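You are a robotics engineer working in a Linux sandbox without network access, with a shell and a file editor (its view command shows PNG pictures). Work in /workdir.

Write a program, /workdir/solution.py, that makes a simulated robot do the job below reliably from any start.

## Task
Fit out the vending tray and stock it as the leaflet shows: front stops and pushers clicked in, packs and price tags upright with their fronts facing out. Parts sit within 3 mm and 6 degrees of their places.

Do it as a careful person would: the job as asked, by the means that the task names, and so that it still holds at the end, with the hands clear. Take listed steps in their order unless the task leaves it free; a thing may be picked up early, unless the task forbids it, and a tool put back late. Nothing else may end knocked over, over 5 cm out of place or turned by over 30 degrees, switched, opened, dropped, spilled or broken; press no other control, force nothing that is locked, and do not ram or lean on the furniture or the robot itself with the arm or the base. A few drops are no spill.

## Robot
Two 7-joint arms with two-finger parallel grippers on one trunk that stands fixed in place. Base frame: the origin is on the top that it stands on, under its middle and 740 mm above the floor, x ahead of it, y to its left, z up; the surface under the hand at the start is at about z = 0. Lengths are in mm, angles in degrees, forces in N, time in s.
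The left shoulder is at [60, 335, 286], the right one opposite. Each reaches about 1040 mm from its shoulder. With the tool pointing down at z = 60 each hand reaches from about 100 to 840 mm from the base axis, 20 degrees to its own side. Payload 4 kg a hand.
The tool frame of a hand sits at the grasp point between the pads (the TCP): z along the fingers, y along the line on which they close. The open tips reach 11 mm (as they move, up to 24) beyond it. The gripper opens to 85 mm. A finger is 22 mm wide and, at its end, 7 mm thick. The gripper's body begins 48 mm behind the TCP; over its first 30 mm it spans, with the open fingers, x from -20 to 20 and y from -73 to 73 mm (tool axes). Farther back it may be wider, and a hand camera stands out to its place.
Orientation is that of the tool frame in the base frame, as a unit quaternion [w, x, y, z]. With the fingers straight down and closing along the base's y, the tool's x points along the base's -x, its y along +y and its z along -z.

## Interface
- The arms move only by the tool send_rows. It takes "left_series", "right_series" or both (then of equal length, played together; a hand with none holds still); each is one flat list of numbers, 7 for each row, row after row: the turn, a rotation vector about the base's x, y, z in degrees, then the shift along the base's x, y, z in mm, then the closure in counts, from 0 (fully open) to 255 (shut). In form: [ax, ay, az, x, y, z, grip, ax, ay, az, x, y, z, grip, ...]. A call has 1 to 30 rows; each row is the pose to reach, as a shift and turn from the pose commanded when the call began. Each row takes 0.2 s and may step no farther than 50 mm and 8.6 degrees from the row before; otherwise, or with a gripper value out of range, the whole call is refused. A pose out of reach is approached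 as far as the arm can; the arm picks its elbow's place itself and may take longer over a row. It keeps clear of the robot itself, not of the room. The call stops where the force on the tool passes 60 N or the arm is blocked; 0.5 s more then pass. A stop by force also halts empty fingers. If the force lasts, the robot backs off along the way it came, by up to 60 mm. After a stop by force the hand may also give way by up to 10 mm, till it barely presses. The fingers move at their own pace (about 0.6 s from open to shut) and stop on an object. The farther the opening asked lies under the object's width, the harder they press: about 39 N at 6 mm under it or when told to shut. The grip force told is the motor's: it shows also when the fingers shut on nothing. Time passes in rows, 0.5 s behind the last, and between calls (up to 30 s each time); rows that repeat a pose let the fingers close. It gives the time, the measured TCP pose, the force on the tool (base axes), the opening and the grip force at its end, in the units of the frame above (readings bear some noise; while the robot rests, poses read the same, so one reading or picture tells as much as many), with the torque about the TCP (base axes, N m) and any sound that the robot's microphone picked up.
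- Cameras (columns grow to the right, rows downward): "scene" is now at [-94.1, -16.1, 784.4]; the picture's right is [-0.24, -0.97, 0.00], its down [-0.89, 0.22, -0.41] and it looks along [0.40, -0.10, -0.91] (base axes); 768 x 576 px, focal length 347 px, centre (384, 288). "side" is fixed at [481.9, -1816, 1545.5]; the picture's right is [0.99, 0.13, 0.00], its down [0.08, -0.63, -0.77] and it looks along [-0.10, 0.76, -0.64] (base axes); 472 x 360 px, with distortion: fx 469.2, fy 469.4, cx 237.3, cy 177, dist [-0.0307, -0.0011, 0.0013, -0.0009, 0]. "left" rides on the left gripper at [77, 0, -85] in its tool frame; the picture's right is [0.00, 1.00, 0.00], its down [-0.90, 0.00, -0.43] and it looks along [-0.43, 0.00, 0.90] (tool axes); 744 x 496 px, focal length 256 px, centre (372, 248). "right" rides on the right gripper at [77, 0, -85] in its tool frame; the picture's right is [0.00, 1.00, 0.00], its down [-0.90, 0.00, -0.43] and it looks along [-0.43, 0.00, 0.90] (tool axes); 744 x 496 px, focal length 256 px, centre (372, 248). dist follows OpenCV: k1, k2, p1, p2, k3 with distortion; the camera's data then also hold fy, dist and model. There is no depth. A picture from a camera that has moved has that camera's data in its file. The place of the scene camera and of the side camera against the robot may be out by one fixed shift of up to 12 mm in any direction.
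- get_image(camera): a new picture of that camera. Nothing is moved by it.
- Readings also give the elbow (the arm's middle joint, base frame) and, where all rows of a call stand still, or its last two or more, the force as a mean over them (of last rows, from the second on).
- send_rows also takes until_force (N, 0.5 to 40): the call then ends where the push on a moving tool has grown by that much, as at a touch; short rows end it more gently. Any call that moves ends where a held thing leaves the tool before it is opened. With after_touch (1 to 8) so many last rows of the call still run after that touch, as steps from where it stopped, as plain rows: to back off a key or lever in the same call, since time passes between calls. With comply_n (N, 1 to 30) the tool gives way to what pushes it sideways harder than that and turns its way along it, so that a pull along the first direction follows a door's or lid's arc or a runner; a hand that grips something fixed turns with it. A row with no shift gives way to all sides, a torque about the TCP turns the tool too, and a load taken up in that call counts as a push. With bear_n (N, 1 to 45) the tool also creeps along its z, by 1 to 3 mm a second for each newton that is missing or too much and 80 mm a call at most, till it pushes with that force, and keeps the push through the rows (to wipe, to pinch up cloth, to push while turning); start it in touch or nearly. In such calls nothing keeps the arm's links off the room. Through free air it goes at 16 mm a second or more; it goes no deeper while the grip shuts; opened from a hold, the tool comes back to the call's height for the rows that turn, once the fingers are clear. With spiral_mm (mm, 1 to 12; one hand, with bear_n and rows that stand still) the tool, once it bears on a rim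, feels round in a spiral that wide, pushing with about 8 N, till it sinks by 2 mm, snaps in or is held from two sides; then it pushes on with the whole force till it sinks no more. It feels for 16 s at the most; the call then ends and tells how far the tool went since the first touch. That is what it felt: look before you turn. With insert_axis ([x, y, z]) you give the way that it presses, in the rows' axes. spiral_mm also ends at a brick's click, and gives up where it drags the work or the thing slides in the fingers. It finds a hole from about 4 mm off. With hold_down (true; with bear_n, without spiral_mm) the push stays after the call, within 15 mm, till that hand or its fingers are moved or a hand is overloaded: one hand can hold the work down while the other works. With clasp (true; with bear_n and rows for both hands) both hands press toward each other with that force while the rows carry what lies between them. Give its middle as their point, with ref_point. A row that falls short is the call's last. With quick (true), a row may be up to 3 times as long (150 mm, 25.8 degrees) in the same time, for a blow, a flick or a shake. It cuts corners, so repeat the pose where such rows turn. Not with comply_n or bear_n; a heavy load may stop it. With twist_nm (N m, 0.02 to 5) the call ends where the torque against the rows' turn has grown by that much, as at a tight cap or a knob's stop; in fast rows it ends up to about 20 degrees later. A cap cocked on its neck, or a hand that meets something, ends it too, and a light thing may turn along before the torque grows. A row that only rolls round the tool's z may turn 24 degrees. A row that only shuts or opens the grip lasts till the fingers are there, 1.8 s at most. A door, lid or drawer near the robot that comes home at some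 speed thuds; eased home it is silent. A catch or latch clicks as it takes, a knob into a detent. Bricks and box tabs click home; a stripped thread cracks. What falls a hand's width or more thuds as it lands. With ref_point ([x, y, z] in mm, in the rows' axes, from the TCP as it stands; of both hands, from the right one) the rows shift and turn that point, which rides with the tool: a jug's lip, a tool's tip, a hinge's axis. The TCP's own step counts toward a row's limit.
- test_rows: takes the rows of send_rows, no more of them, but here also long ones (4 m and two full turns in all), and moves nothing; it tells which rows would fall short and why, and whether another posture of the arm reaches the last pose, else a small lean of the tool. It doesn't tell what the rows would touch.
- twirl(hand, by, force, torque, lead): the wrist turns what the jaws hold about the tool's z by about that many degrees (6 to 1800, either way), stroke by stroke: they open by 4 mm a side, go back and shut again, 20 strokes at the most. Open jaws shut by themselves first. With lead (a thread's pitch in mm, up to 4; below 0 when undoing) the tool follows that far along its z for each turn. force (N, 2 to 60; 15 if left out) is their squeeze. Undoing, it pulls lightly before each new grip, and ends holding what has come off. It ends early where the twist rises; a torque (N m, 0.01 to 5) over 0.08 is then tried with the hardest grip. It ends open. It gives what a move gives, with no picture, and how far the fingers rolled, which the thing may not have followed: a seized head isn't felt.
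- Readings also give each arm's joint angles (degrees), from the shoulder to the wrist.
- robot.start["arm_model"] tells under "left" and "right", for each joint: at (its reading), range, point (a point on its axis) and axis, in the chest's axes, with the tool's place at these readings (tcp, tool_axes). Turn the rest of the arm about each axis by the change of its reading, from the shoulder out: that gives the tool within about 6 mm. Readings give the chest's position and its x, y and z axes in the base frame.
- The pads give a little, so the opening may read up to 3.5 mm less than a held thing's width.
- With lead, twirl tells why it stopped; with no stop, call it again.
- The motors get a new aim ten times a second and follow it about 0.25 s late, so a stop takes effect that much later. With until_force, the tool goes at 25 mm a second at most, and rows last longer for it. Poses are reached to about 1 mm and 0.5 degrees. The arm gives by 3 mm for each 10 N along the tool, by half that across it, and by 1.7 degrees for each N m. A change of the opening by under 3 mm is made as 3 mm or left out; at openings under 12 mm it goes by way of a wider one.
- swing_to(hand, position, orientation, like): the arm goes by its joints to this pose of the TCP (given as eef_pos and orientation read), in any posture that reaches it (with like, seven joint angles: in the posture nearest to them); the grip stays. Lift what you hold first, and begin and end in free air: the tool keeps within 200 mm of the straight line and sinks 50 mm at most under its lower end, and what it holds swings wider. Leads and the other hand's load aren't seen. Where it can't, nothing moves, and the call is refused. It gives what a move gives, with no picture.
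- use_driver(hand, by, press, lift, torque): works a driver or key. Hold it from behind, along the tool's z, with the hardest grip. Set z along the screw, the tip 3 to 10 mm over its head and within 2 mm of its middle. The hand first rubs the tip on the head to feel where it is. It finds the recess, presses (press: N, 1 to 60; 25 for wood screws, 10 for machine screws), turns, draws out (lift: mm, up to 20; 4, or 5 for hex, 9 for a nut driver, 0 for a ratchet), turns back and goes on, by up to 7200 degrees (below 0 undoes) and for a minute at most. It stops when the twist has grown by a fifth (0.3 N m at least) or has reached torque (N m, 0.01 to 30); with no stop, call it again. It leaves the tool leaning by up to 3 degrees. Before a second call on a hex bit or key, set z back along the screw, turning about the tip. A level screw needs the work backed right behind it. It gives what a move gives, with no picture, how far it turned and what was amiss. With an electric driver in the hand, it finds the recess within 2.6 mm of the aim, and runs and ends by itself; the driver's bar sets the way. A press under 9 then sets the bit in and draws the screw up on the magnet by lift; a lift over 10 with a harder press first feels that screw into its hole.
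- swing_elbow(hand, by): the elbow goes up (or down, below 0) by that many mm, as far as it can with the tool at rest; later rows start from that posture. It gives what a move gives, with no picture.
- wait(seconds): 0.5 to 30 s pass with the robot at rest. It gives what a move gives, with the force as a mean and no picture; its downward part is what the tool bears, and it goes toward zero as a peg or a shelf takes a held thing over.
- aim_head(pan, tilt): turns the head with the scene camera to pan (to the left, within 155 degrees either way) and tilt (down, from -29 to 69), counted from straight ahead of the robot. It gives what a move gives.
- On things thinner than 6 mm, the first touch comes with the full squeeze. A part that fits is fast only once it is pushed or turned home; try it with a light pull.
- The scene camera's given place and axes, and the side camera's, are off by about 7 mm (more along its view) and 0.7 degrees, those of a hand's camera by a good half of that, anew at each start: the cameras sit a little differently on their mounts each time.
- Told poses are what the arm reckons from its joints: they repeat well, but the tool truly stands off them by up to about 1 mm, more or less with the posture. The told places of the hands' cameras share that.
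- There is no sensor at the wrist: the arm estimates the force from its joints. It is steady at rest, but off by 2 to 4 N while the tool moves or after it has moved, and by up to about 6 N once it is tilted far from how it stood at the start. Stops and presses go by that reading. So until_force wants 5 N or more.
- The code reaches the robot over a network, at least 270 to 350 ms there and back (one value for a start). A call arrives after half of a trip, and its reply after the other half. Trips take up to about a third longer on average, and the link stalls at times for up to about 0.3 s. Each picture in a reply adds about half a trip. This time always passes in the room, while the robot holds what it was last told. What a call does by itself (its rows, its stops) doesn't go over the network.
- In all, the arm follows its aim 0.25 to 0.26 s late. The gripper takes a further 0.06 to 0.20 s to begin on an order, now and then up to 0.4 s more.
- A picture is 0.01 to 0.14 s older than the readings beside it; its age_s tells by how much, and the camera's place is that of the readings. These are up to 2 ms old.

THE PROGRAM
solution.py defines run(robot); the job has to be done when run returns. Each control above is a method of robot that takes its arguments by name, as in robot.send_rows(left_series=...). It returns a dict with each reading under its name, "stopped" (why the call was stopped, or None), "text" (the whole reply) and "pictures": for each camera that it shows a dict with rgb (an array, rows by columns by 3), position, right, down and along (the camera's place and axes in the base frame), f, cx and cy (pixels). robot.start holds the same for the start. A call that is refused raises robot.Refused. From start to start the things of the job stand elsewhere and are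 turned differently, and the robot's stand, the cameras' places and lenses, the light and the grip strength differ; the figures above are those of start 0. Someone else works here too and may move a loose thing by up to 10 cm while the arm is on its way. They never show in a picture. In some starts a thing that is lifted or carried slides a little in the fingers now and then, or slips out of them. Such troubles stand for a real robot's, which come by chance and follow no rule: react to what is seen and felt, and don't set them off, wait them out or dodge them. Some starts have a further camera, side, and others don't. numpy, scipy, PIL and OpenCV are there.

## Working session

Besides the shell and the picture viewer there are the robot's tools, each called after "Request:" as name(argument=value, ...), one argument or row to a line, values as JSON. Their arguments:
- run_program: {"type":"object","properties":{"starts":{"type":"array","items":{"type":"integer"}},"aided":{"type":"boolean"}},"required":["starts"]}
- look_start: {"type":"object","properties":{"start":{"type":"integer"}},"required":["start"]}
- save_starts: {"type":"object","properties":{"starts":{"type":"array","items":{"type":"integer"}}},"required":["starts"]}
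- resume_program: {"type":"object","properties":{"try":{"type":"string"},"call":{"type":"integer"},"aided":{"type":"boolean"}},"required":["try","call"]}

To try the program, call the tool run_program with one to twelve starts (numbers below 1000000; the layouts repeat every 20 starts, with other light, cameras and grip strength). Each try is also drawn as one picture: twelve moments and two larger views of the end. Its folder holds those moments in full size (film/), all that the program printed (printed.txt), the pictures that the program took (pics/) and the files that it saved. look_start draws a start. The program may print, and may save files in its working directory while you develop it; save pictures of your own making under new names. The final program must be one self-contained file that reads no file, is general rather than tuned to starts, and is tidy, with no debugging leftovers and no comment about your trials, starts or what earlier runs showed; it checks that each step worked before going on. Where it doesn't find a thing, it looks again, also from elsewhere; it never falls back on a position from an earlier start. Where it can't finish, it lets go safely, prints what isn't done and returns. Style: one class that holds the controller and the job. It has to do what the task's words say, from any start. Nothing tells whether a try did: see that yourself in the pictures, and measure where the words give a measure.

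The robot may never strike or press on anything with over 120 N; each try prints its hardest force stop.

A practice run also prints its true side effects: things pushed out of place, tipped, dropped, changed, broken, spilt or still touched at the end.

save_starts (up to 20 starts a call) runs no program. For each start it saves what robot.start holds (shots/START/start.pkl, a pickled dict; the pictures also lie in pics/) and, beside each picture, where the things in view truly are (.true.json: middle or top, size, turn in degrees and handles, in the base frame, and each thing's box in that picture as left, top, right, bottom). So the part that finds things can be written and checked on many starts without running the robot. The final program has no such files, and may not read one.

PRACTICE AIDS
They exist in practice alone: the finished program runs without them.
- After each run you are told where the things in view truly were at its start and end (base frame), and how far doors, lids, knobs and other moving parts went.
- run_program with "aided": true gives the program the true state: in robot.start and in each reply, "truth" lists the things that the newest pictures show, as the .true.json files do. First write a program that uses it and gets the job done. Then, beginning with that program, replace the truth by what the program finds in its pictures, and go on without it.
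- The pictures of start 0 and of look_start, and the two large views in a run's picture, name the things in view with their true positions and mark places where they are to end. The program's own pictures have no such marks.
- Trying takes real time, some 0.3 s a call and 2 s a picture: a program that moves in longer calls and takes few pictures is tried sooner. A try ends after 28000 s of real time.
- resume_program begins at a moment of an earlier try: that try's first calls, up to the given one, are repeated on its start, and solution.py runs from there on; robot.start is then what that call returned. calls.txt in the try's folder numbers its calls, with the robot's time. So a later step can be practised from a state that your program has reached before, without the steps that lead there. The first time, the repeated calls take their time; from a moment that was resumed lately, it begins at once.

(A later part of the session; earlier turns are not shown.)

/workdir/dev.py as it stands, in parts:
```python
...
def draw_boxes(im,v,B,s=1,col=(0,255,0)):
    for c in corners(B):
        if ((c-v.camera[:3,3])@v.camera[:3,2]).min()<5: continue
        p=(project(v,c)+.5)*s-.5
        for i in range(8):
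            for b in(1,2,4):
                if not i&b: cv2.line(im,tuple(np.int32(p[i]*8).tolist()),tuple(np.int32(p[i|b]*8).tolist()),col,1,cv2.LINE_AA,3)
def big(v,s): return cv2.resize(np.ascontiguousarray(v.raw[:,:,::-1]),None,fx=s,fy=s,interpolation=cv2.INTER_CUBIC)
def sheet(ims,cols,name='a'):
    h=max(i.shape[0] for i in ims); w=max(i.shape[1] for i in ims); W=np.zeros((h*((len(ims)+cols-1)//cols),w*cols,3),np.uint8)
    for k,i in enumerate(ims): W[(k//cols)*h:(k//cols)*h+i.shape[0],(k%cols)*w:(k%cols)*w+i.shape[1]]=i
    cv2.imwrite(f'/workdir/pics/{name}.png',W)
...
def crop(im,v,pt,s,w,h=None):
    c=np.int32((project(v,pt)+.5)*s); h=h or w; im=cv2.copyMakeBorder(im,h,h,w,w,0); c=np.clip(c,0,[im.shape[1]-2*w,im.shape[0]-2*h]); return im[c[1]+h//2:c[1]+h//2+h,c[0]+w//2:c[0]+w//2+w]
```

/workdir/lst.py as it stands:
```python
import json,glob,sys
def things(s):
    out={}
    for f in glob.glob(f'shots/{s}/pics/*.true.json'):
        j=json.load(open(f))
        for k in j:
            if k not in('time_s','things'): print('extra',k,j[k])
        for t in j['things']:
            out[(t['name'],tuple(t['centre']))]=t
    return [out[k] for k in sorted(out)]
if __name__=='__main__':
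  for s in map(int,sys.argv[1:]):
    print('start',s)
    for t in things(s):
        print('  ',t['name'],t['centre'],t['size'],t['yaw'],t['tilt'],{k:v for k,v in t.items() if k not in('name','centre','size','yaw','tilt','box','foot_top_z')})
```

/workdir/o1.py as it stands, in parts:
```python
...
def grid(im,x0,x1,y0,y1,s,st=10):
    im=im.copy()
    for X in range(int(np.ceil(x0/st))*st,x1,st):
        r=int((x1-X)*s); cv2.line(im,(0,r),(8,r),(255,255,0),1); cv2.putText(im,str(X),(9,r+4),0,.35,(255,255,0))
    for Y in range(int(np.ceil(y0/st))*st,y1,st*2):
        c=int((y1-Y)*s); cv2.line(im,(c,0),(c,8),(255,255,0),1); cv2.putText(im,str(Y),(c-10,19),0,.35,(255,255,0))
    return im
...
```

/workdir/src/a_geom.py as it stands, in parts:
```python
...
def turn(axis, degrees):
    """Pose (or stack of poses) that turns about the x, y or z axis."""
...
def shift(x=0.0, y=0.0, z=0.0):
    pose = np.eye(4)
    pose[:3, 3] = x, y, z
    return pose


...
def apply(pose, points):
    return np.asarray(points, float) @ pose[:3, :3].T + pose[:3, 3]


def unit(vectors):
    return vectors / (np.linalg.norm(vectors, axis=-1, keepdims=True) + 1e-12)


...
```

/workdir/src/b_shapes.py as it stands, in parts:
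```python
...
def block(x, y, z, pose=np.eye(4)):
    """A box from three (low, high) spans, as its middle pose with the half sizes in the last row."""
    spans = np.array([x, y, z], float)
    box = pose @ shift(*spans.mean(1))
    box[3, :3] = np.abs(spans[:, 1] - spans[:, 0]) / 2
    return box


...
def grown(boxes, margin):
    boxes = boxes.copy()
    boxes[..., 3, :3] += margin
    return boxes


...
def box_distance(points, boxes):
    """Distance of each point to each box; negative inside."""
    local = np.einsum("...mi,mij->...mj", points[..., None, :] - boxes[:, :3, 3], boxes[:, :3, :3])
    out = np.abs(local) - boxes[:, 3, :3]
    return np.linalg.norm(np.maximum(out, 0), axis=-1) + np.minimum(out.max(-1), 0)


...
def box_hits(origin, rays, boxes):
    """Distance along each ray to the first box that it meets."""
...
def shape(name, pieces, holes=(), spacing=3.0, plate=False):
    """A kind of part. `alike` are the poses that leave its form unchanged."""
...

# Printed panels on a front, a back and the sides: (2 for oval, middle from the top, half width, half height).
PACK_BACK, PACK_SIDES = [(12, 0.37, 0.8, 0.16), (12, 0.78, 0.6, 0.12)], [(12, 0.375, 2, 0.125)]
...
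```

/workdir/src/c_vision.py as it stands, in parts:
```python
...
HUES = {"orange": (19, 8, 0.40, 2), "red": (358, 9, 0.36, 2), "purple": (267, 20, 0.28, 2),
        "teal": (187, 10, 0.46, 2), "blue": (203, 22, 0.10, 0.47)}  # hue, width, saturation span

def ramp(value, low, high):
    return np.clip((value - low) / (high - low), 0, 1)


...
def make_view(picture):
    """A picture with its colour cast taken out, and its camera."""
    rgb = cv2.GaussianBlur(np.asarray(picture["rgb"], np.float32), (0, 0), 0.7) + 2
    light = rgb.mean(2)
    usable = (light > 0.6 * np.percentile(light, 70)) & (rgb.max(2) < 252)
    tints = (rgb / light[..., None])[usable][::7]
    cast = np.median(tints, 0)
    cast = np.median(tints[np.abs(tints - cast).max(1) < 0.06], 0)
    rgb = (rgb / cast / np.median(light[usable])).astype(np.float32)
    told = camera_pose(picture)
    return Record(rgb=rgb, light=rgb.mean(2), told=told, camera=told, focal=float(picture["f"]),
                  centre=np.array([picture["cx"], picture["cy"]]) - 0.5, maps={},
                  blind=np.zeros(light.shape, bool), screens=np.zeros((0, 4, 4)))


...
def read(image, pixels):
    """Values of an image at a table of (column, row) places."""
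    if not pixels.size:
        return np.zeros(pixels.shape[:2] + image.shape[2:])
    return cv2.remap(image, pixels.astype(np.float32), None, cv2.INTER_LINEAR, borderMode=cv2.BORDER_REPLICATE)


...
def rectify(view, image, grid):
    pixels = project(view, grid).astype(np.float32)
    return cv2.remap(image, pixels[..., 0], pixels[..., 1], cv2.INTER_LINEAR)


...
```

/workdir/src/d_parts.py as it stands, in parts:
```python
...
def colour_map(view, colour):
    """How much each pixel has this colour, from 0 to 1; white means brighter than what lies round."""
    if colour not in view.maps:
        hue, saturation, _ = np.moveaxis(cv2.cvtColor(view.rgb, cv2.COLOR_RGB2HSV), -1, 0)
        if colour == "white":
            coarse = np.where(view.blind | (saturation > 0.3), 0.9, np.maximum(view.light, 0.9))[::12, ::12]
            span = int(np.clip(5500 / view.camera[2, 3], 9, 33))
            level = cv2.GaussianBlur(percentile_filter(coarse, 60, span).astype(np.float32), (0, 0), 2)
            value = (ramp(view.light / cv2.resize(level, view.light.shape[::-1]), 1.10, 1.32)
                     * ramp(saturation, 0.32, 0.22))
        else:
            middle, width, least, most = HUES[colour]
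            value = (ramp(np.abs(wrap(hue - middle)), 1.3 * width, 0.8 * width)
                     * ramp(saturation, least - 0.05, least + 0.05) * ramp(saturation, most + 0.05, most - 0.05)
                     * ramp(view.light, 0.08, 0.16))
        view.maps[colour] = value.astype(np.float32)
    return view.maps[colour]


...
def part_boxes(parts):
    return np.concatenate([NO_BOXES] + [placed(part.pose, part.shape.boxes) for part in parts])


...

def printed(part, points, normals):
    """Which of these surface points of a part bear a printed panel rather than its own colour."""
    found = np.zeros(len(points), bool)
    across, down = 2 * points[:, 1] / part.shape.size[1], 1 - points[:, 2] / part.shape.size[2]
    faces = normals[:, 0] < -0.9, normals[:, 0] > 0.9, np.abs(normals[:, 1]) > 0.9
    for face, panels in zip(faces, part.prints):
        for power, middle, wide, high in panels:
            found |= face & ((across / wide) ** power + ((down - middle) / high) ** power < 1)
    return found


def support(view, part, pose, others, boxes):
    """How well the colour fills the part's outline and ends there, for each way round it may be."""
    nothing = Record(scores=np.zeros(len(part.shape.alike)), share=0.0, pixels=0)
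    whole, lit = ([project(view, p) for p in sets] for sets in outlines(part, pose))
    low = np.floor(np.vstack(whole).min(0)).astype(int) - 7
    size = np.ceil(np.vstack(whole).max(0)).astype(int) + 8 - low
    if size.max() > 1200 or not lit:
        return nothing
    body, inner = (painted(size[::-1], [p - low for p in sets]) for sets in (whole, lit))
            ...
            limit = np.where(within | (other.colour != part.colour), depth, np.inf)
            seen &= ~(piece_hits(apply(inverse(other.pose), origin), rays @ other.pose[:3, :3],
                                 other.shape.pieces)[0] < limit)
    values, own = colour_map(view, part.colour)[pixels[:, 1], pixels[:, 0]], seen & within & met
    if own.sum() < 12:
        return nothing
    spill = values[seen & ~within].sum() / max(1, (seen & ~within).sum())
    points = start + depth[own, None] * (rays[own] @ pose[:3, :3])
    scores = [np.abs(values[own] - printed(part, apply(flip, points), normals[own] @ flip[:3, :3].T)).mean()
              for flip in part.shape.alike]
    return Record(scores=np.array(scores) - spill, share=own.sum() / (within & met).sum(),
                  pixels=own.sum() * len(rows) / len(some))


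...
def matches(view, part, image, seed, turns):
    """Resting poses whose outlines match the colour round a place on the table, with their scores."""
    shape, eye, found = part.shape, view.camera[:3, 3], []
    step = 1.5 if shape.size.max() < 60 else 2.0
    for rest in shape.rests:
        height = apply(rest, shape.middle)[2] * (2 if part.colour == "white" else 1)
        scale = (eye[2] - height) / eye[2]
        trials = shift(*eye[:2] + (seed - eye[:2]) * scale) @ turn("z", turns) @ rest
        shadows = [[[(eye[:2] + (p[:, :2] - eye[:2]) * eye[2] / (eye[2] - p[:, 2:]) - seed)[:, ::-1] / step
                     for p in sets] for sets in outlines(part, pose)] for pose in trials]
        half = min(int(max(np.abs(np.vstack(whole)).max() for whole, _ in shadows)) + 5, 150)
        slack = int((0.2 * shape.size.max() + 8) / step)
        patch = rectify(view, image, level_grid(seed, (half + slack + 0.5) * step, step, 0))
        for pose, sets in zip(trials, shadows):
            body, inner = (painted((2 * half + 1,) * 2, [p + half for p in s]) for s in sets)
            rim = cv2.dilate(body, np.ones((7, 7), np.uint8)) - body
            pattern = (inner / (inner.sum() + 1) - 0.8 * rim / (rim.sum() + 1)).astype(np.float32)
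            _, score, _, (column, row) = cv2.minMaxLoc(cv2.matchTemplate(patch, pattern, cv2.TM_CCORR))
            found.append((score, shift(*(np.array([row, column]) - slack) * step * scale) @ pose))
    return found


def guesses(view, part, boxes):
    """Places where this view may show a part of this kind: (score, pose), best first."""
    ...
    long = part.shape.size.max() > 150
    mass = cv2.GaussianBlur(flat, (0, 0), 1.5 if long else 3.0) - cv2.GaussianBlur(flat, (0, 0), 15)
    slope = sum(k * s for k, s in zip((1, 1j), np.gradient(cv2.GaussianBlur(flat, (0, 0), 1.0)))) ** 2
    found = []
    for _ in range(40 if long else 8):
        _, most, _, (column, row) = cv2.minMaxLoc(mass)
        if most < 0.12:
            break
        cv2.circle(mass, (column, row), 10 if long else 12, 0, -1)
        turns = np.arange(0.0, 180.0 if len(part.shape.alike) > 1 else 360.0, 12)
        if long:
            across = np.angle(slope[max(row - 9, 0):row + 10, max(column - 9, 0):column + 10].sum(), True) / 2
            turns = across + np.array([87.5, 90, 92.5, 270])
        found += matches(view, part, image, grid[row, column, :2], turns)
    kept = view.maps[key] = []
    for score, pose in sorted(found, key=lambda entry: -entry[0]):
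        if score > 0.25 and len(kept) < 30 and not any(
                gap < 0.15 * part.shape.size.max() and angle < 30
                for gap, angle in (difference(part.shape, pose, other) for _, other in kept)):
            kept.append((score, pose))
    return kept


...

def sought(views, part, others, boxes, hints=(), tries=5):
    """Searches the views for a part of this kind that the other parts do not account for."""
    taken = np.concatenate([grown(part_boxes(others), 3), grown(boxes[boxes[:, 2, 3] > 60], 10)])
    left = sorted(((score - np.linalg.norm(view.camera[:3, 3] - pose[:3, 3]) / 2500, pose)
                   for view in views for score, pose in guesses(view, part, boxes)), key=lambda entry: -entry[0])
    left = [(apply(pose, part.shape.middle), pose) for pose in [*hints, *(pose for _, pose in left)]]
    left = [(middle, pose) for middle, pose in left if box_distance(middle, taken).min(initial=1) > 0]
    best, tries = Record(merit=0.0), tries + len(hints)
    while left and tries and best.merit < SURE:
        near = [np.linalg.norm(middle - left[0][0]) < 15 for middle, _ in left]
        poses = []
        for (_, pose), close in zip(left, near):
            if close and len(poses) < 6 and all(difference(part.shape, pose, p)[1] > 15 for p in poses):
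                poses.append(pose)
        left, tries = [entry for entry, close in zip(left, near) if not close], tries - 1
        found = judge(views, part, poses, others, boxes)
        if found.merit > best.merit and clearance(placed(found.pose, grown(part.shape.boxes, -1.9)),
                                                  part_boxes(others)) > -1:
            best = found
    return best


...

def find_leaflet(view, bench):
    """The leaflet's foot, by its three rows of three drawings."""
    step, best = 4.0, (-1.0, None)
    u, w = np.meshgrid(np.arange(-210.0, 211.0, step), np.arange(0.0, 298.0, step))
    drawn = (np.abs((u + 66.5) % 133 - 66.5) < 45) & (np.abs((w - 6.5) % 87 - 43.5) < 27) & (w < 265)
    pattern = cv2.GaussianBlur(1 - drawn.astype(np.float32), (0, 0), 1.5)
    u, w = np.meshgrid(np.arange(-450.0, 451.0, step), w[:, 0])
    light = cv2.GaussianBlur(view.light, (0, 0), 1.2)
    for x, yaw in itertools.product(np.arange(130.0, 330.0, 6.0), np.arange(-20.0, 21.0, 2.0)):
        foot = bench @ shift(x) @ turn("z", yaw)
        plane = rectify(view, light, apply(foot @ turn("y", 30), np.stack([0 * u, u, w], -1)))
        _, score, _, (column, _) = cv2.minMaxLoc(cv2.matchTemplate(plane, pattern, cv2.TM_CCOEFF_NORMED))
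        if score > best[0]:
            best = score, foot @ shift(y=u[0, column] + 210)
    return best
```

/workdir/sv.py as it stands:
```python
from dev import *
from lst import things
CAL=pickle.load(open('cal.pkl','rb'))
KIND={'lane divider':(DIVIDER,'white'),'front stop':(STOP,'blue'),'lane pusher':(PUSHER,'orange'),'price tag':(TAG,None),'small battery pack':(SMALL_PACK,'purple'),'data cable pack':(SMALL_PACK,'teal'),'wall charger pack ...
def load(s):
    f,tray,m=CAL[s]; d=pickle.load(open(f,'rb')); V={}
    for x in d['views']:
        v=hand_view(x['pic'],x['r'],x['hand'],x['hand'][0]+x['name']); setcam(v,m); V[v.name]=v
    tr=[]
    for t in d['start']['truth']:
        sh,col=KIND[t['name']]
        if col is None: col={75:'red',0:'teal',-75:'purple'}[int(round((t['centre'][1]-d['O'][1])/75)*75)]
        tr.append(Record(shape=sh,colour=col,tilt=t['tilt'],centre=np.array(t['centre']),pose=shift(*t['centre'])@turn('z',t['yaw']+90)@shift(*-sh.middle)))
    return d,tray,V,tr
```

View /workdir/pics/a.png

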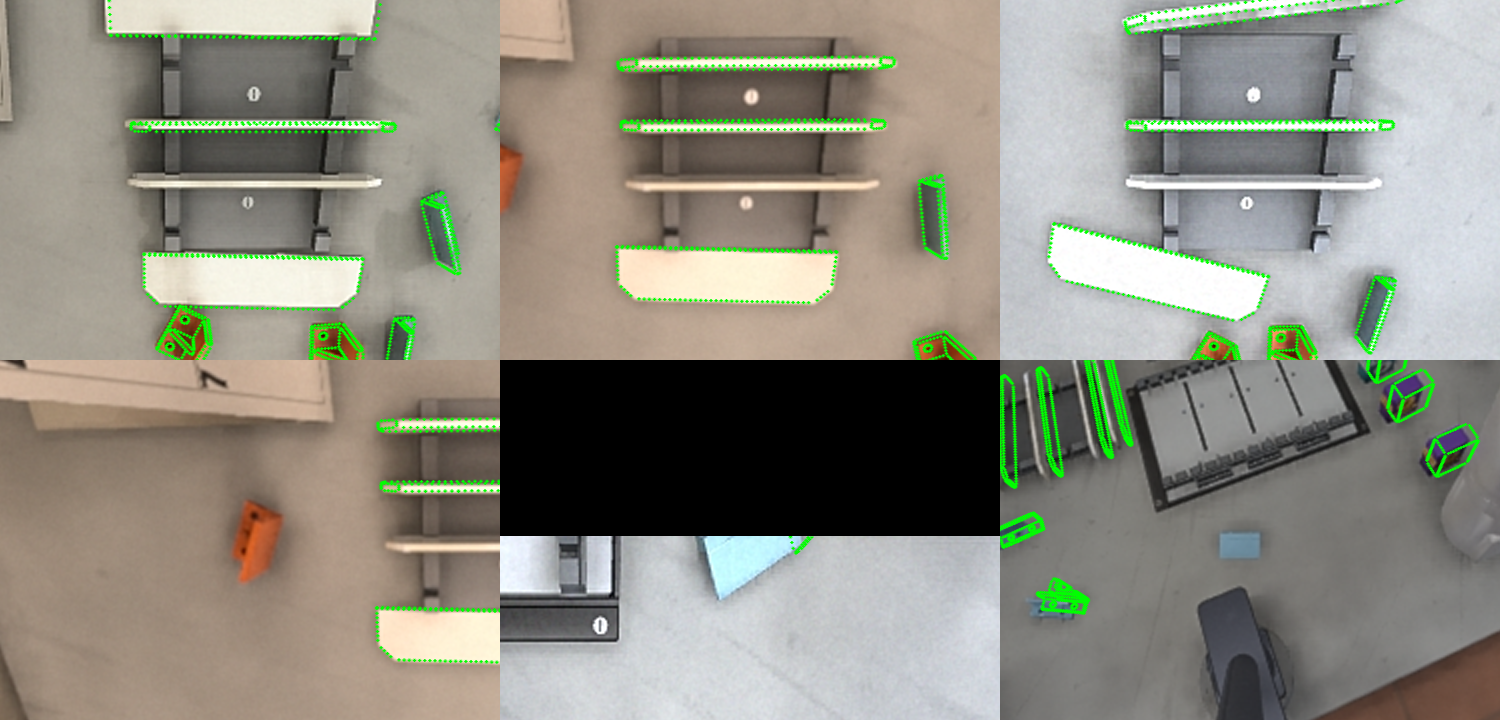

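```bash
cd /workdir && python3 - <<'E'
s=open('src/d_parts.py').read()
s=s.replace('''            value = (ramp(view.light / cv2.resize(level, view.light.shape[::-1]), 1.10, 1.32)
                     * ramp(saturation, 0.32, 0.22))''','''            level = cv2.resize(level, view.light.shape[::-1])
            step = np.clip(0.9 * (view.ceiling - level), 0.04, 0.32 * level)
            value = ramp((view.light - level) / step, 0.3, 1.0) * ramp(saturation, 0.32, 0.22)''')
s=s.replace('''            _, score, _, (column, row) = cv2.minMaxLoc(cv2.matchTemplate(patch, pattern, cv2.TM_CCORR))
''','''            over_seed = np.pad(cv2.dilate(inner, np.ones((7, 7), np.uint8)), slack)[
                half:half + 2 * slack + 1, half:half + 2 * slack + 1][::-1, ::-1]
            _, score, _, (column, row) = cv2.minMaxLoc(cv2.matchTemplate(patch, pattern, cv2.TM_CCORR) * over_seed)
''')
s=s.replace('''        cv2.circle(mass, (column, row), 10 if long else 12, 0, -1)
        turns = np.arange(0.0, 180.0 if len(part.shape.alike) > 1 else 360.0, 12)
''','''        turns, spent = np.arange(0.0, 180.0 if len(part.shape.alike) > 1 else 360.0, 12), ((12, 12), 0.0)
''').replace('''            turns = across + np.array([87.5, 90, 92.5, 270])
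        found += matches(view, part, image, grid[row, column, :2], turns)
''','''            turns, spent = across + np.array([87.5, 90, 92.5, 270]), ((18, 5), -float(across))
        cv2.ellipse(mass, (column, row), *spent, 0, 360, 0, -1)
        found += sorted(matches(view, part, image, grid[row, column, :2], turns), key=lambda entry: -entry[0])[:30]
''').replace("len(kept) < 30 and not any(\n                gap < 0.15 * part.shape.size.max() and angle < 30","not any(\n                gap < 12 and angle < 30")
a=s.index("    taken = np.concatenate([grown(part_boxes(others), 3)"); b=s.index("    best, tries = Record")
s=s[:a]+'''    taken = np.concatenate([grown(part_boxes(others), 3), grown(boxes[boxes[:, 2, 3] > 60], 5)])
    twins = grown(part_boxes([other for other in others if other.colour == part.colour]), 4)
    left = [(9.0, apply(pose, part.shape.middle), pose) for pose in hints]
    for view in views:
        for score, pose in guesses(view, part, boxes):
            middle = apply(pose, part.shape.middle)
            sight = middle + (0, 0, (middle[2] - 2) * (part.colour == "white")) - view.camera[:3, 3]
            if np.isinf(box_hits(view.camera[:3, 3], unit(sight[None]), twins)):
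                left.append((score - np.linalg.norm(sight) / 2500, middle, pose))
    left = [(middle, pose) for _, middle, pose in sorted(left, key=lambda entry: -entry[0])
            if box_distance(middle, taken).min(initial=1) > 0]
'''+s[b:]
s=s.replace("def sought(views, part, others, boxes, hints=(), tries=5)","def sought(views, part, others, boxes, hints=(), tries=8)")
a=s.index('def printed('); b=s.index('def support(')
s=s[:a]+'''def printed(part, points, normals):
    """For surface points of a part: 0 in its own colour, 1 on a printed panel, 0.5 on lettering."""
    found = np.zeros(len(points))
    across, down = np.abs(2 * points[:, 1] / part.shape.size[1]), 1 - points[:, 2] / part.shape.size[2]
    faces = normals[:, 0] < -0.9, normals[:, 0] > 0.9, np.abs(normals[:, 1]) > 0.9
    for face, panels in zip(faces, part.prints):
        for kind, middle, wide, high in panels:
            u, v = across / wide, np.abs(down - middle) / high
            found[face & ((np.hypot(u, v) if kind == "oval" else np.maximum(u, v)) < 1)] = 1 - 0.5 * (kind == "text")
    return found


'''+s[b:]
s=s.replace('''    scores = [np.abs(values[own] - printed(part, apply(flip, points), normals[own] @ flip[:3, :3].T)).mean()
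              for flip in part.shape.alike]
''','''    prints = np.array([printed(part, apply(flip, points), normals[own] @ flip[:3, :3].T) for flip in part.shape.alike])
    scores = np.where(prints == 0.5, 0.75, np.abs(values[own] - prints)).mean(1)
''').replace("scores=np.array(scores) - spill","scores=scores - spill")
a=s.index('def find_leaflet(')
s=s[:a]+'''def find_leaflet(view, bench):
    """Best match of the leaflet's three rows of three drawings: (score, pose of its foot)."""
    step, best = 4.0, (-1.0, None)
    u, w = np.meshgrid(np.arange(-300.0, 301.0, step), np.arange(0.0, 298.0, step))
    column, row = np.abs((u + 66.5) % 133 - 66.5), np.abs((w - 6.5) % 87 - 43.5)
    drawn = 0.6 * ((column < 45) & (row < 25) & (w < 265)) + 0.4 * ((column < 52) & (row < 33) & (w < 90) & (u < 66))
    pattern = cv2.GaussianBlur(np.where(np.abs(u) < 210, 1 - drawn, 0.65).astype(np.float32), (0, 0), 1.5)
    u, w = np.meshgrid(np.arange(-500.0, 501.0, step), w[:, 0])
    light = cv2.GaussianBlur(view.light, (0, 0), 1.2)
    for x, yaw in itertools.product(np.arange(130.0, 330.0, 6.0), np.arange(-20.0, 21.0, 2.0)):
        foot = bench @ shift(x) @ turn("z", yaw)
        plane = rectify(view, light, apply(foot @ turn("y", 30), np.stack([0 * u, u, w], -1)))
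        _, score, _, (place, _) = cv2.minMaxLoc(cv2.matchTemplate(plane, pattern, cv2.TM_CCOEFF_NORMED))
        if score > best[0]:
            best = score, foot @ shift(y=u[0, place] + 300)
    return best
'''
open('src/d_parts.py','w').write(s)
s=open('src/b_shapes.py').read()
s=s[:s.index('# Printed panels')]+'''# What is printed on fronts, backs and sides: kind, middle from the top, half width and half height.
PACK_FRONTS = {
    "purple": [("text", 0.87, 0.9, 0.08), ("oval", 0.38, 0.6, 0.2), ("oval", 0.70, 0.93, 0.125)],
    "teal": [("text", 0.32, 0.7, 0.04), ("text", 0.88, 0.9, 0.05), ("panel", 0.145, 0.9, 0.115),
             ("oval", 0.585, 0.62, 0.21)],
    "red": [("text", 0.89, 0.9, 0.06), ("oval", 0.39, 0.61, 0.2), ("panel", 0.705, 0.92, 0.105)]}
PACK_BACK = [("text", 0.13, 0.6, 0.05), ("text", 0.59, 0.7, 0.04), ("panel", 0.37, 0.8, 0.16),
             ("panel", 0.78, 0.6, 0.12)]
PACK_SIDES = [("panel", 0.375, 2, 0.125)]
TAG_FRONT = [("text", 0.12, 0.9, 0.12), ("panel", 0.42, 0.88, 0.2)]
'''
open('src/b_shapes.py','w').write(s)
s=open('src/c_vision.py').read()
s=s.replace('"teal": (187, 10, 0.46, 2), "blue": (203, 22, 0.10, 0.47)','"teal": (187, 11, 0.38, 2), "blue": (200, 25, 0.10, 0.47)')
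s=s.replace('''    rgb = (rgb / cast / np.median(light[usable])).astype(np.float32)
''','''    gain = 1 / (cast * np.median(light[usable]))
    rgb = (rgb * gain).astype(np.float32)
''').replace("light=rgb.mean(2), told=told,","light=rgb.mean(2), ceiling=257 * gain.mean(), told=told,")
open('src/c_vision.py','w').write(s)
E
export OMP_NUM_THREADS=1; (timeout 550 python3 t2.py 0 1 2 3 7 8 10 > /tmp/a.txt 2>&1 &  timeout 550 python3 t2.py 12 13 14 15 17 18 19 > /tmp/b.txt 2>&1; wait); cat /tmp/a.txt /tmp/b.txt | sed -E 's/L[0-9]+//g; s/\[[0-9,-]+t(0|90|115)\]//g; s/ 0\./ ./g'
```

```text
0: leaf .50 [205.76  35.8 ] -6 | lr .78 sp .69 sp .65 st .68(!3.8,3) st .60 po .81(!4.2,3) po .80(!3.9,1) po .57 fb .94(t115/116) fb .92 fb .87 pp .60 pr .68 pt .61 dw .88(t92/90) dw .87(t90/90) dw .83 dw .80(!5.2,1) 23s
1: leaf .38 [208.12  43.57] -8 | lr .76(!3.7,2) sp .70(!2.1,178) sp .70 st .70 st .66 po .86 po .81 po .68 fb .86 fb .92 fb .88 pp .67 pr .68 pt .76 dw .85 dw .81 dw .89 dw .78 21s
2: leaf .43 [209.4  -39.98] 2 | lr .64 sp .76 sp .73 st .67 st .66 po .85 po .81 po .61 fb .93 fb .90 fb .94(t115/116) pp .72 pr .73 pt .71 dw .90(t85/84) dw .86 dw .88 dw .79 24s
3: leaf .57 [203.45 110.3 ] -10 | lr .82(!3.5,1) sp .82 sp .65 st .68 st .64 po .78 po .77 po .65 fb .93 fb .91(t115/116) fb .81 pp .68 pr .70 pt .67 dw .80 dw .88 dw .87 dw .84 24s
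7: leaf .44 [178.28  -8.  ] 2 | lr .77(!3.9,1) sp .71 sp .73 st .67 st .65 po .81 po .81 po .85 fb .92(t115/116) fb .87 fb .87 pp .68 pr .69 pt .67 dw .90(t90/90) dw .81 dw .79 dw .76 23s
8: leaf .50 [175.63 -67.96] -2 | lr .77 sp .68 sp .72 st .62 st .59 po .82 po .78 po .80 fb .89 fb .91 fb .88 pp .56 pr .68 pt .54 dw .91(t90/90) dw .83 dw .75 dw .79 22s
10: leaf .45 [195.75  35.45] 10 | lr .77 sp .76 sp .74(!3.5,9) st .69(!1.6,179) st .71 po .86 po .80 po .84 fb .74(t107/107) fb .71 fb .93 pp .68 pr .72 pt .65 dw .88 dw .83 dw .85 dw .83 19s
12: leaf .57 [187.62 -91.5 ] 6 | lr .75 sp .72(!0.7,4) sp .72 st .73 st .73 po .82 po .86 po .60 fb .88 fb .91 fb .97 pp .69 pr .73 pt .68 dw .90 dw .93 dw .89 dw .87 22s
13: leaf .44 [232.42  91.78] -4 | lr .83 sp .79 sp .75 st .77 st .77 po .88 po .78 po .80 fb .84 fb .86 fb .86 pp .73 pr .68 pt .69 dw .90 dw .80(!6.7,0) dw .75 dw .74 21s
14: leaf .42 [232.  -8.] 0 | lr .75 sp .73 sp .72 st .65(!3.6,4) st .63 po .85 po .83 po .65 fb .88(t115/116) fb .84 fb .82 pp .67 pr .72 pt .69 dw .86 dw .89 dw .85(!2.1,4) dw .82 23s
15: leaf .49 [199.91 -55.86] 4 | lr .78(!4.4,1) sp .70 sp .74 st .69 st .71 po .78 po .87 po .85 fb .92 fb .89 fb .49 pp .50 pr .72 pri-te NONE dw .86 dw .85 dw .86 dw .85(!4.2,1) 21s
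17: leaf .49 [182.74  35.98] 2 | lr .79(!4.5,2) sp .73 sp .68 st .68 st .64 po .79 po .77 po .85 fb .89 fb .88 fb .96(t115/116) pp .65 pr .73 pt .67 dw .91(t85/83) dw .85 dw .86 dw .87 21s
18: leaf .45 [228.51  71.96] -2 | lr .81 sp .74 sp .74 st .74 st .70 po .86 po .80 po .82 fb .92(t115/116) fb .90 fb .91 pp .56 pr .73 pt .67 dw .91(t88/88) dw .89 dw .91 dw .87 22s
19: leaf .49 [ 208.95 -117.38] 12 | lr .77 sp .76 sp .74 st .72 st .69(!2.4,179) po .87 po .84 po .84 fb .83 fb .86 fb .78(t90/116) pp .68 pr .71 pt .71 dw .91(t90/90) dw .84 dw .78 dw .74 21s
```

```bash
cd /workdir
cat > v1.py <<'E'
from sv import *
B=np.array([block((-60,60),(-45,45),(0,12)),block((-25,25),(-25,25),(0,400))]+[block((10,110),(s*335-50,s*335+50),(0,340)) for s in(1,-1)])
d,tray,V,tr=load(14)
ims=[]
for n in('lc1','rc1','lc2'):
    v=V[n]; im=big(v,1); draw_boxes(im,v,B,1); ims.append(im)
st=pickle.load(open('shots/0/start.pkl','rb')); p=dict(st['pictures']['side']); p['f']=469; v=make_view(p); v.raw=p['rgb']; im=big(v,3); draw_boxes(im,v,B,3); ims.append(crop(im,v,np.array([100,0,300]),3,744,496))
sheet(ims,2)
E
python3 v1.py
```

```text
(no output)
```

View /workdir/pics/a.png

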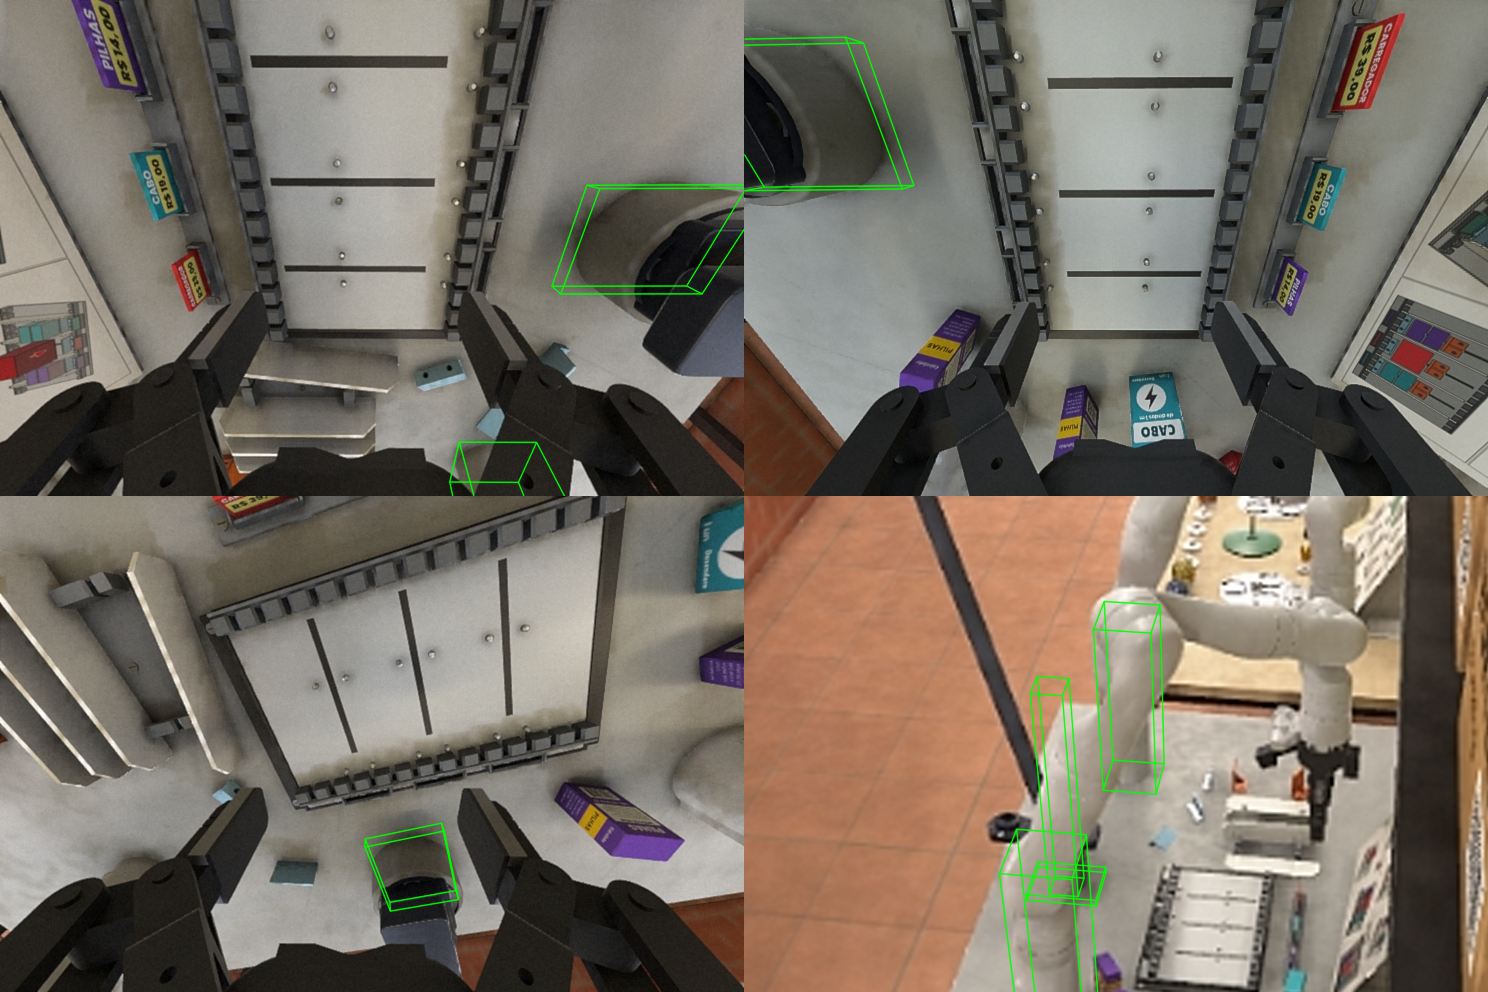

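```bash
cd /workdir && grep -n -E "shut|lift|bear|touch|after|STOP" runs/005_start1/printed.txt | cut -c1-230 | sed -n '7,40p'; cat > v1.py <<'E'
from dev import *
d=pickle.load(open('runs/003_start0/snap_leaf5.pkl','rb')); im=d['pic']['rgb'][:,:,::-1]
ims=[im]+[pickle.load(open(f'runs/004_start4/snap_{n}.pkl','rb'))['pic']['rgb'][:,:,::-1] for n in('t11','t12','t18')]
sheet([cv2.resize(np.ascontiguousarray(i),None,fx=.6,fy=.6,interpolation=cv2.INTER_AREA) for i in ims],2)
E
python3 v1.py
```

```text
14:STOP left stopped in row 12 (left hand): the force on the tool changed by as much as was asked; the commanded pose now lies on the row's line, as far along as the tool got
15:touch 180 12 58.9 [180.1, 0.0, 24.3] [1.0, -1.3, -2.1] [0.15, 0.2, 0.2] 12.0 0.4 ["stopped in row 12 (left hand): the force on the tool changed by as much as was asked; the commanded pose now lies on the row's line, as far alon
18:STOP left stopped in row 18 (left hand): the force on the tool changed by as much as was asked; the commanded pose now lies on the row's line, as far along as the tool got
19:touch 180 40 67.8 [180.1, 0.2, 22.6] [0.9, -1.9, -2.5] [0.2, 0.03, 0.18] 40.0 0.1 ["stopped in row 18 (left hand): the force on the tool changed by as much as was asked; the commanded pose now lies on the row's line, as far alo
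22:STOP left stopped in row 19 (left hand): the force on the tool changed by as much as was asked; the commanded pose now lies on the row's line, as far along as the tool got
23:touch 180 60 76.8 [179.2, -0.4, 19.1] [-1.0, -1.5, -0.9] [0.1, -0.01, 0.12] 60.0 0.0 ["stopped in row 19 (left hand): the force on the tool changed by as much as was asked; the commanded pose now lies on the row's line, as far 
27:STOP left stopped in row 5 (left hand): the force on the tool changed by as much as was asked; the commanded pose now lies on the row's line, as far along as the tool got
28:touch 180 85 83.5 [183.9, -1.5, 26.3] [-1.9, -0.4, 1.4] [0.08, -0.31, 0.26] 85.2 0.2 ["stopped in row 5 (left hand): the force on the tool changed by as much as was asked; the commanded pose now lies on the row's line, as far a
31:shut 93.7 [397.9, 277.1, 49.2] [-0.3, 0.8, -1.8] [-0.05, -0.13, 0.29] 4.0 38.5 []
32:lift 95.8 [397.7, 277.3, 149.5] [0.2, -0.1, -2.5] [-0.09, 0.02, -0.06] 4.0 38.2 []
34:STOP left stopped in row 17 (left hand): the force on the tool changed by as much as was asked; the commanded pose now lies on the row's line, as far along as the tool got
35:touch 105.2 [326.6, 99.9, 57.1] [2.6, 0.7, -0.8] [-0.06, 0.35, 0.04] 4.0 39.1 ["stopped in row 17 (left hand): the force on the tool changed by as much as was asked; the commanded pose now lies on the row's line, as far along a
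36:bear 10 107.7 [326.7, 99.8, 57.0] [2.0, 3.3, 12.3] [-0.01, 0.8, -0.22] 4.0 38.7 []
37:after 109.0 [326.6, 99.8, 56.9] [2.0, 2.0, 6.0] [-0.09, -0.05, -0.03] 4.0 38.7 []
47:shut 123.2 [286.8, 229.6, 36.0] [-1.3, -1.4, -2.0] [0.2, -0.31, -0.05] 2.8 37.7 []
49:lift 125.4 [286.9, 229.5, 146.1] [0.1, 0.2, -2.0] [-0.03, 0.08, 0.09] 2.8 38.0 []
53:STOP left stopped in row 8 (left hand): the force on the tool changed by as much as was asked; the commanded pose now lies on the row's line, as far along as the tool got
54:touch 133.0 [266.6, 70.4, 61.9] [0.6, -0.1, -1.8] [0.04, 0.09, 0.02] 2.8 37.7 ["stopped in row 8 (left hand): the force on the tool changed by as much as was asked; the commanded pose now lies on the row's line, as far along as
55:bear 10 135.5 [267.7, 69.9, 61.6] [0.6, 2.4, 11.0] [-0.15, -0.05, 0.14] 2.8 37.4 []
56:bear 20 137.9 [268.2, 70.0, 61.5] [0.0, 2.2, 20.3] [0.17, 0.15, 0.08] 3.2 37.7 []
57:bear 30 140.4 [268.3, 69.9, 61.3] [1.4, 4.7, 33.0] [0.4, 0.41, 0.03] 3.2 37.1 []
58:bear 45 142.9 [268.5, 69.5, 59.1] [-0.7, 5.0, 43.7] [0.07, 0.53, 0.13] 3.6 38.1 []
59:after 144.2 [268.4, 69.4, 58.8] [-0.7, 4.6, 43.4] [0.05, 0.51, 0.13] 3.6 37.8 []
70:shut 158.0 [356.4, 371.1, 46.2] [-7.3, -5.8, 15.1] [0.23, 0.1, -0.09] 11.2 42.8 []
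72:lift 160.1 [360.6, 373.2, 133.5] [1.3, 0.2, -2.2] [-0.01, 0.23, 0.11] 10.8 42.8 []
76:STOP left stopped in row 13 (left hand): the force on the tool changed by as much as was asked; the commanded pose now lies on the row's line, as far along as the tool got
77:touch 170.3 [326.9, 70.4, 59.0] [0.3, 0.8, -0.3] [-0.09, -0.02, 0.16] 10.8 42.6 ["stopped in row 13 (left hand): the force on the tool changed by as much as was asked; the commanded pose now lies on the row's line, as far along
78:bear 10 172.8 [326.8, 70.4, 58.9] [-4.4, 1.8, 13.7] [0.02, -0.01, 0.26] 10.8 42.7 []
79:bear 20 175.2 [326.5, 70.4, 58.7] [-6.0, 2.9, 21.7] [-0.06, -0.03, 0.2] 10.8 42.8 []
80:bear 30 177.7 [326.4, 70.4, 58.6] [-7.6, 3.9, 29.1] [0.04, -0.1, 0.19] 10.8 42.5 []
81:bear 45 180.2 [324.9, 70.5, 57.2] [-12.6, 5.9, 44.3] [-0.03, -0.34, 0.14] 11.2 42.7 []
82:after 181.4 [324.9, 70.5, 57.1] [-12.6, 5.9, 44.2] [-0.01, -0.31, 0.16] 11.2 43.2 []
92:shut 195.8 [463.2, 74.8, 28.5] [-2.9, 2.0, 2.7] [0.17, 0.14, -0.19] 10.8 43.1 []
93:STOP left stopped in row 4 (left hand): the force on the tool passed its limit at 68 N (the readings are from after the stop); the commanded pose is now the measured one
```

View /workdir/pics/a.png

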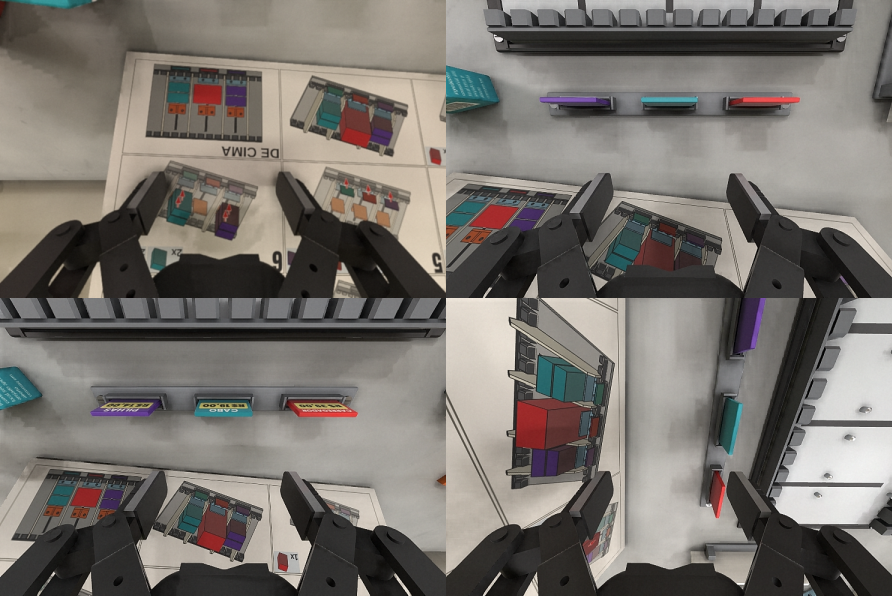

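```bash
cd /workdir && cat > v1.py <<'E'
from dev import *
d=pickle.load(open('runs/003_start0/snap_leaf5.pkl','rb')); im=np.ascontiguousarray(d['pic']['rgb'][:,:,::-1])
src=np.float32([[256.5,107.5],[437,117.5],[440.5,236.5],[243,227]])
s=4.
dst=np.float32([[0,0],[276*s,0],[276*s,186*s],[0,186*s]])+40
H=cv2.getPerspectiveTransform(src,dst); o=cv2.warpPerspective(im,H,(int(276*s+80),int(186*s+80)),flags=cv2.INTER_CUBIC)
o=np.uint8(255*(o/255.)**.7)
for y in range(0,o.shape[0],20):
    cv2.line(o,(0,y),(14 if y%100 else 30,y),(0,255,255)); 
    if y%100==0: cv2.putText(o,str(y),(2,y-3),0,.4,(0,255,255))
cv2.imwrite('pics/a.png',o)
g=cv2.GaussianBlur(o.astype(np.float32),(0,0),1.5)
for name,x0,x1 in[('teal',270,290),('teal',330,350),('red',550,570),('red',610,630),('purple',830,850),('purple',890,910),('stripe',588,596),('div',428,436)]:
    p=g[:,x0:x1].mean(1); e=np.linalg.norm(np.gradient(p,axis=0),axis=1)
    print(name,[(i,int(e[i])) for i in range(1,len(e)-1) if e[i]>2.5 and e[i]>=e[i-1] and e[i]>e[i+1]])
E
python3 v1.py
```

```text
teal [(2, 2), (36, 13), (57, 3), (74, 3), (112, 2), (156, 5), (191, 3), (221, 3), (337, 2), (434, 4), (443, 4), (459, 3), (468, 3), (544, 3), (551, 6), (731, 8), (789, 18)]
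teal [(3, 4), (39, 11), (58, 4), (73, 3), (107, 3), (155, 5), (194, 3), (210, 2), (323, 2), (436, 5), (447, 4), (455, 3), (550, 5), (731, 3), (774, 7), (787, 17)]
red [(4, 4), (38, 11), (44, 9), (61, 3), (79, 4), (159, 6), (216, 3), (231, 6), (430, 7), (446, 6), (541, 3), (552, 6), (731, 7), (771, 2), (787, 18)]
red [(6, 5), (42, 14), (62, 3), (81, 2), (158, 6), (198, 2), (219, 2), (230, 4), (234, 5), (433, 6), (449, 4), (459, 3), (551, 6), (731, 9), (770, 3), (789, 18)]
purple [(3, 3), (12, 5), (42, 8), (49, 10), (68, 3), (82, 2), (117, 6), (228, 5), (327, 3), (337, 3), (440, 5), (450, 4), (457, 3), (544, 3), (552, 6), (732, 6), (773, 4), (789, 15)]
purple [(11, 4), (45, 13), (164, 5), (201, 3), (231, 4), (330, 4), (340, 4), (443, 4), (448, 4), (462, 4), (472, 3), (547, 3), (554, 6), (731, 3), (773, 4), (775, 4), (787, 17)]
stripe [(7, 5), (44, 11), (49, 9), (62, 4), (78, 3), (111, 6), (153, 3), (162, 4), (199, 2), (229, 5), (425, 3), (436, 7), (449, 6), (462, 4), (541, 6), (556, 10), (710, 10), (774, 8), (786, 15)]
div [(4, 4), (36, 8), (94, 7), (114, 9), (156, 2), (166, 3), (716, 4), (770, 7), (787, 18)]
```

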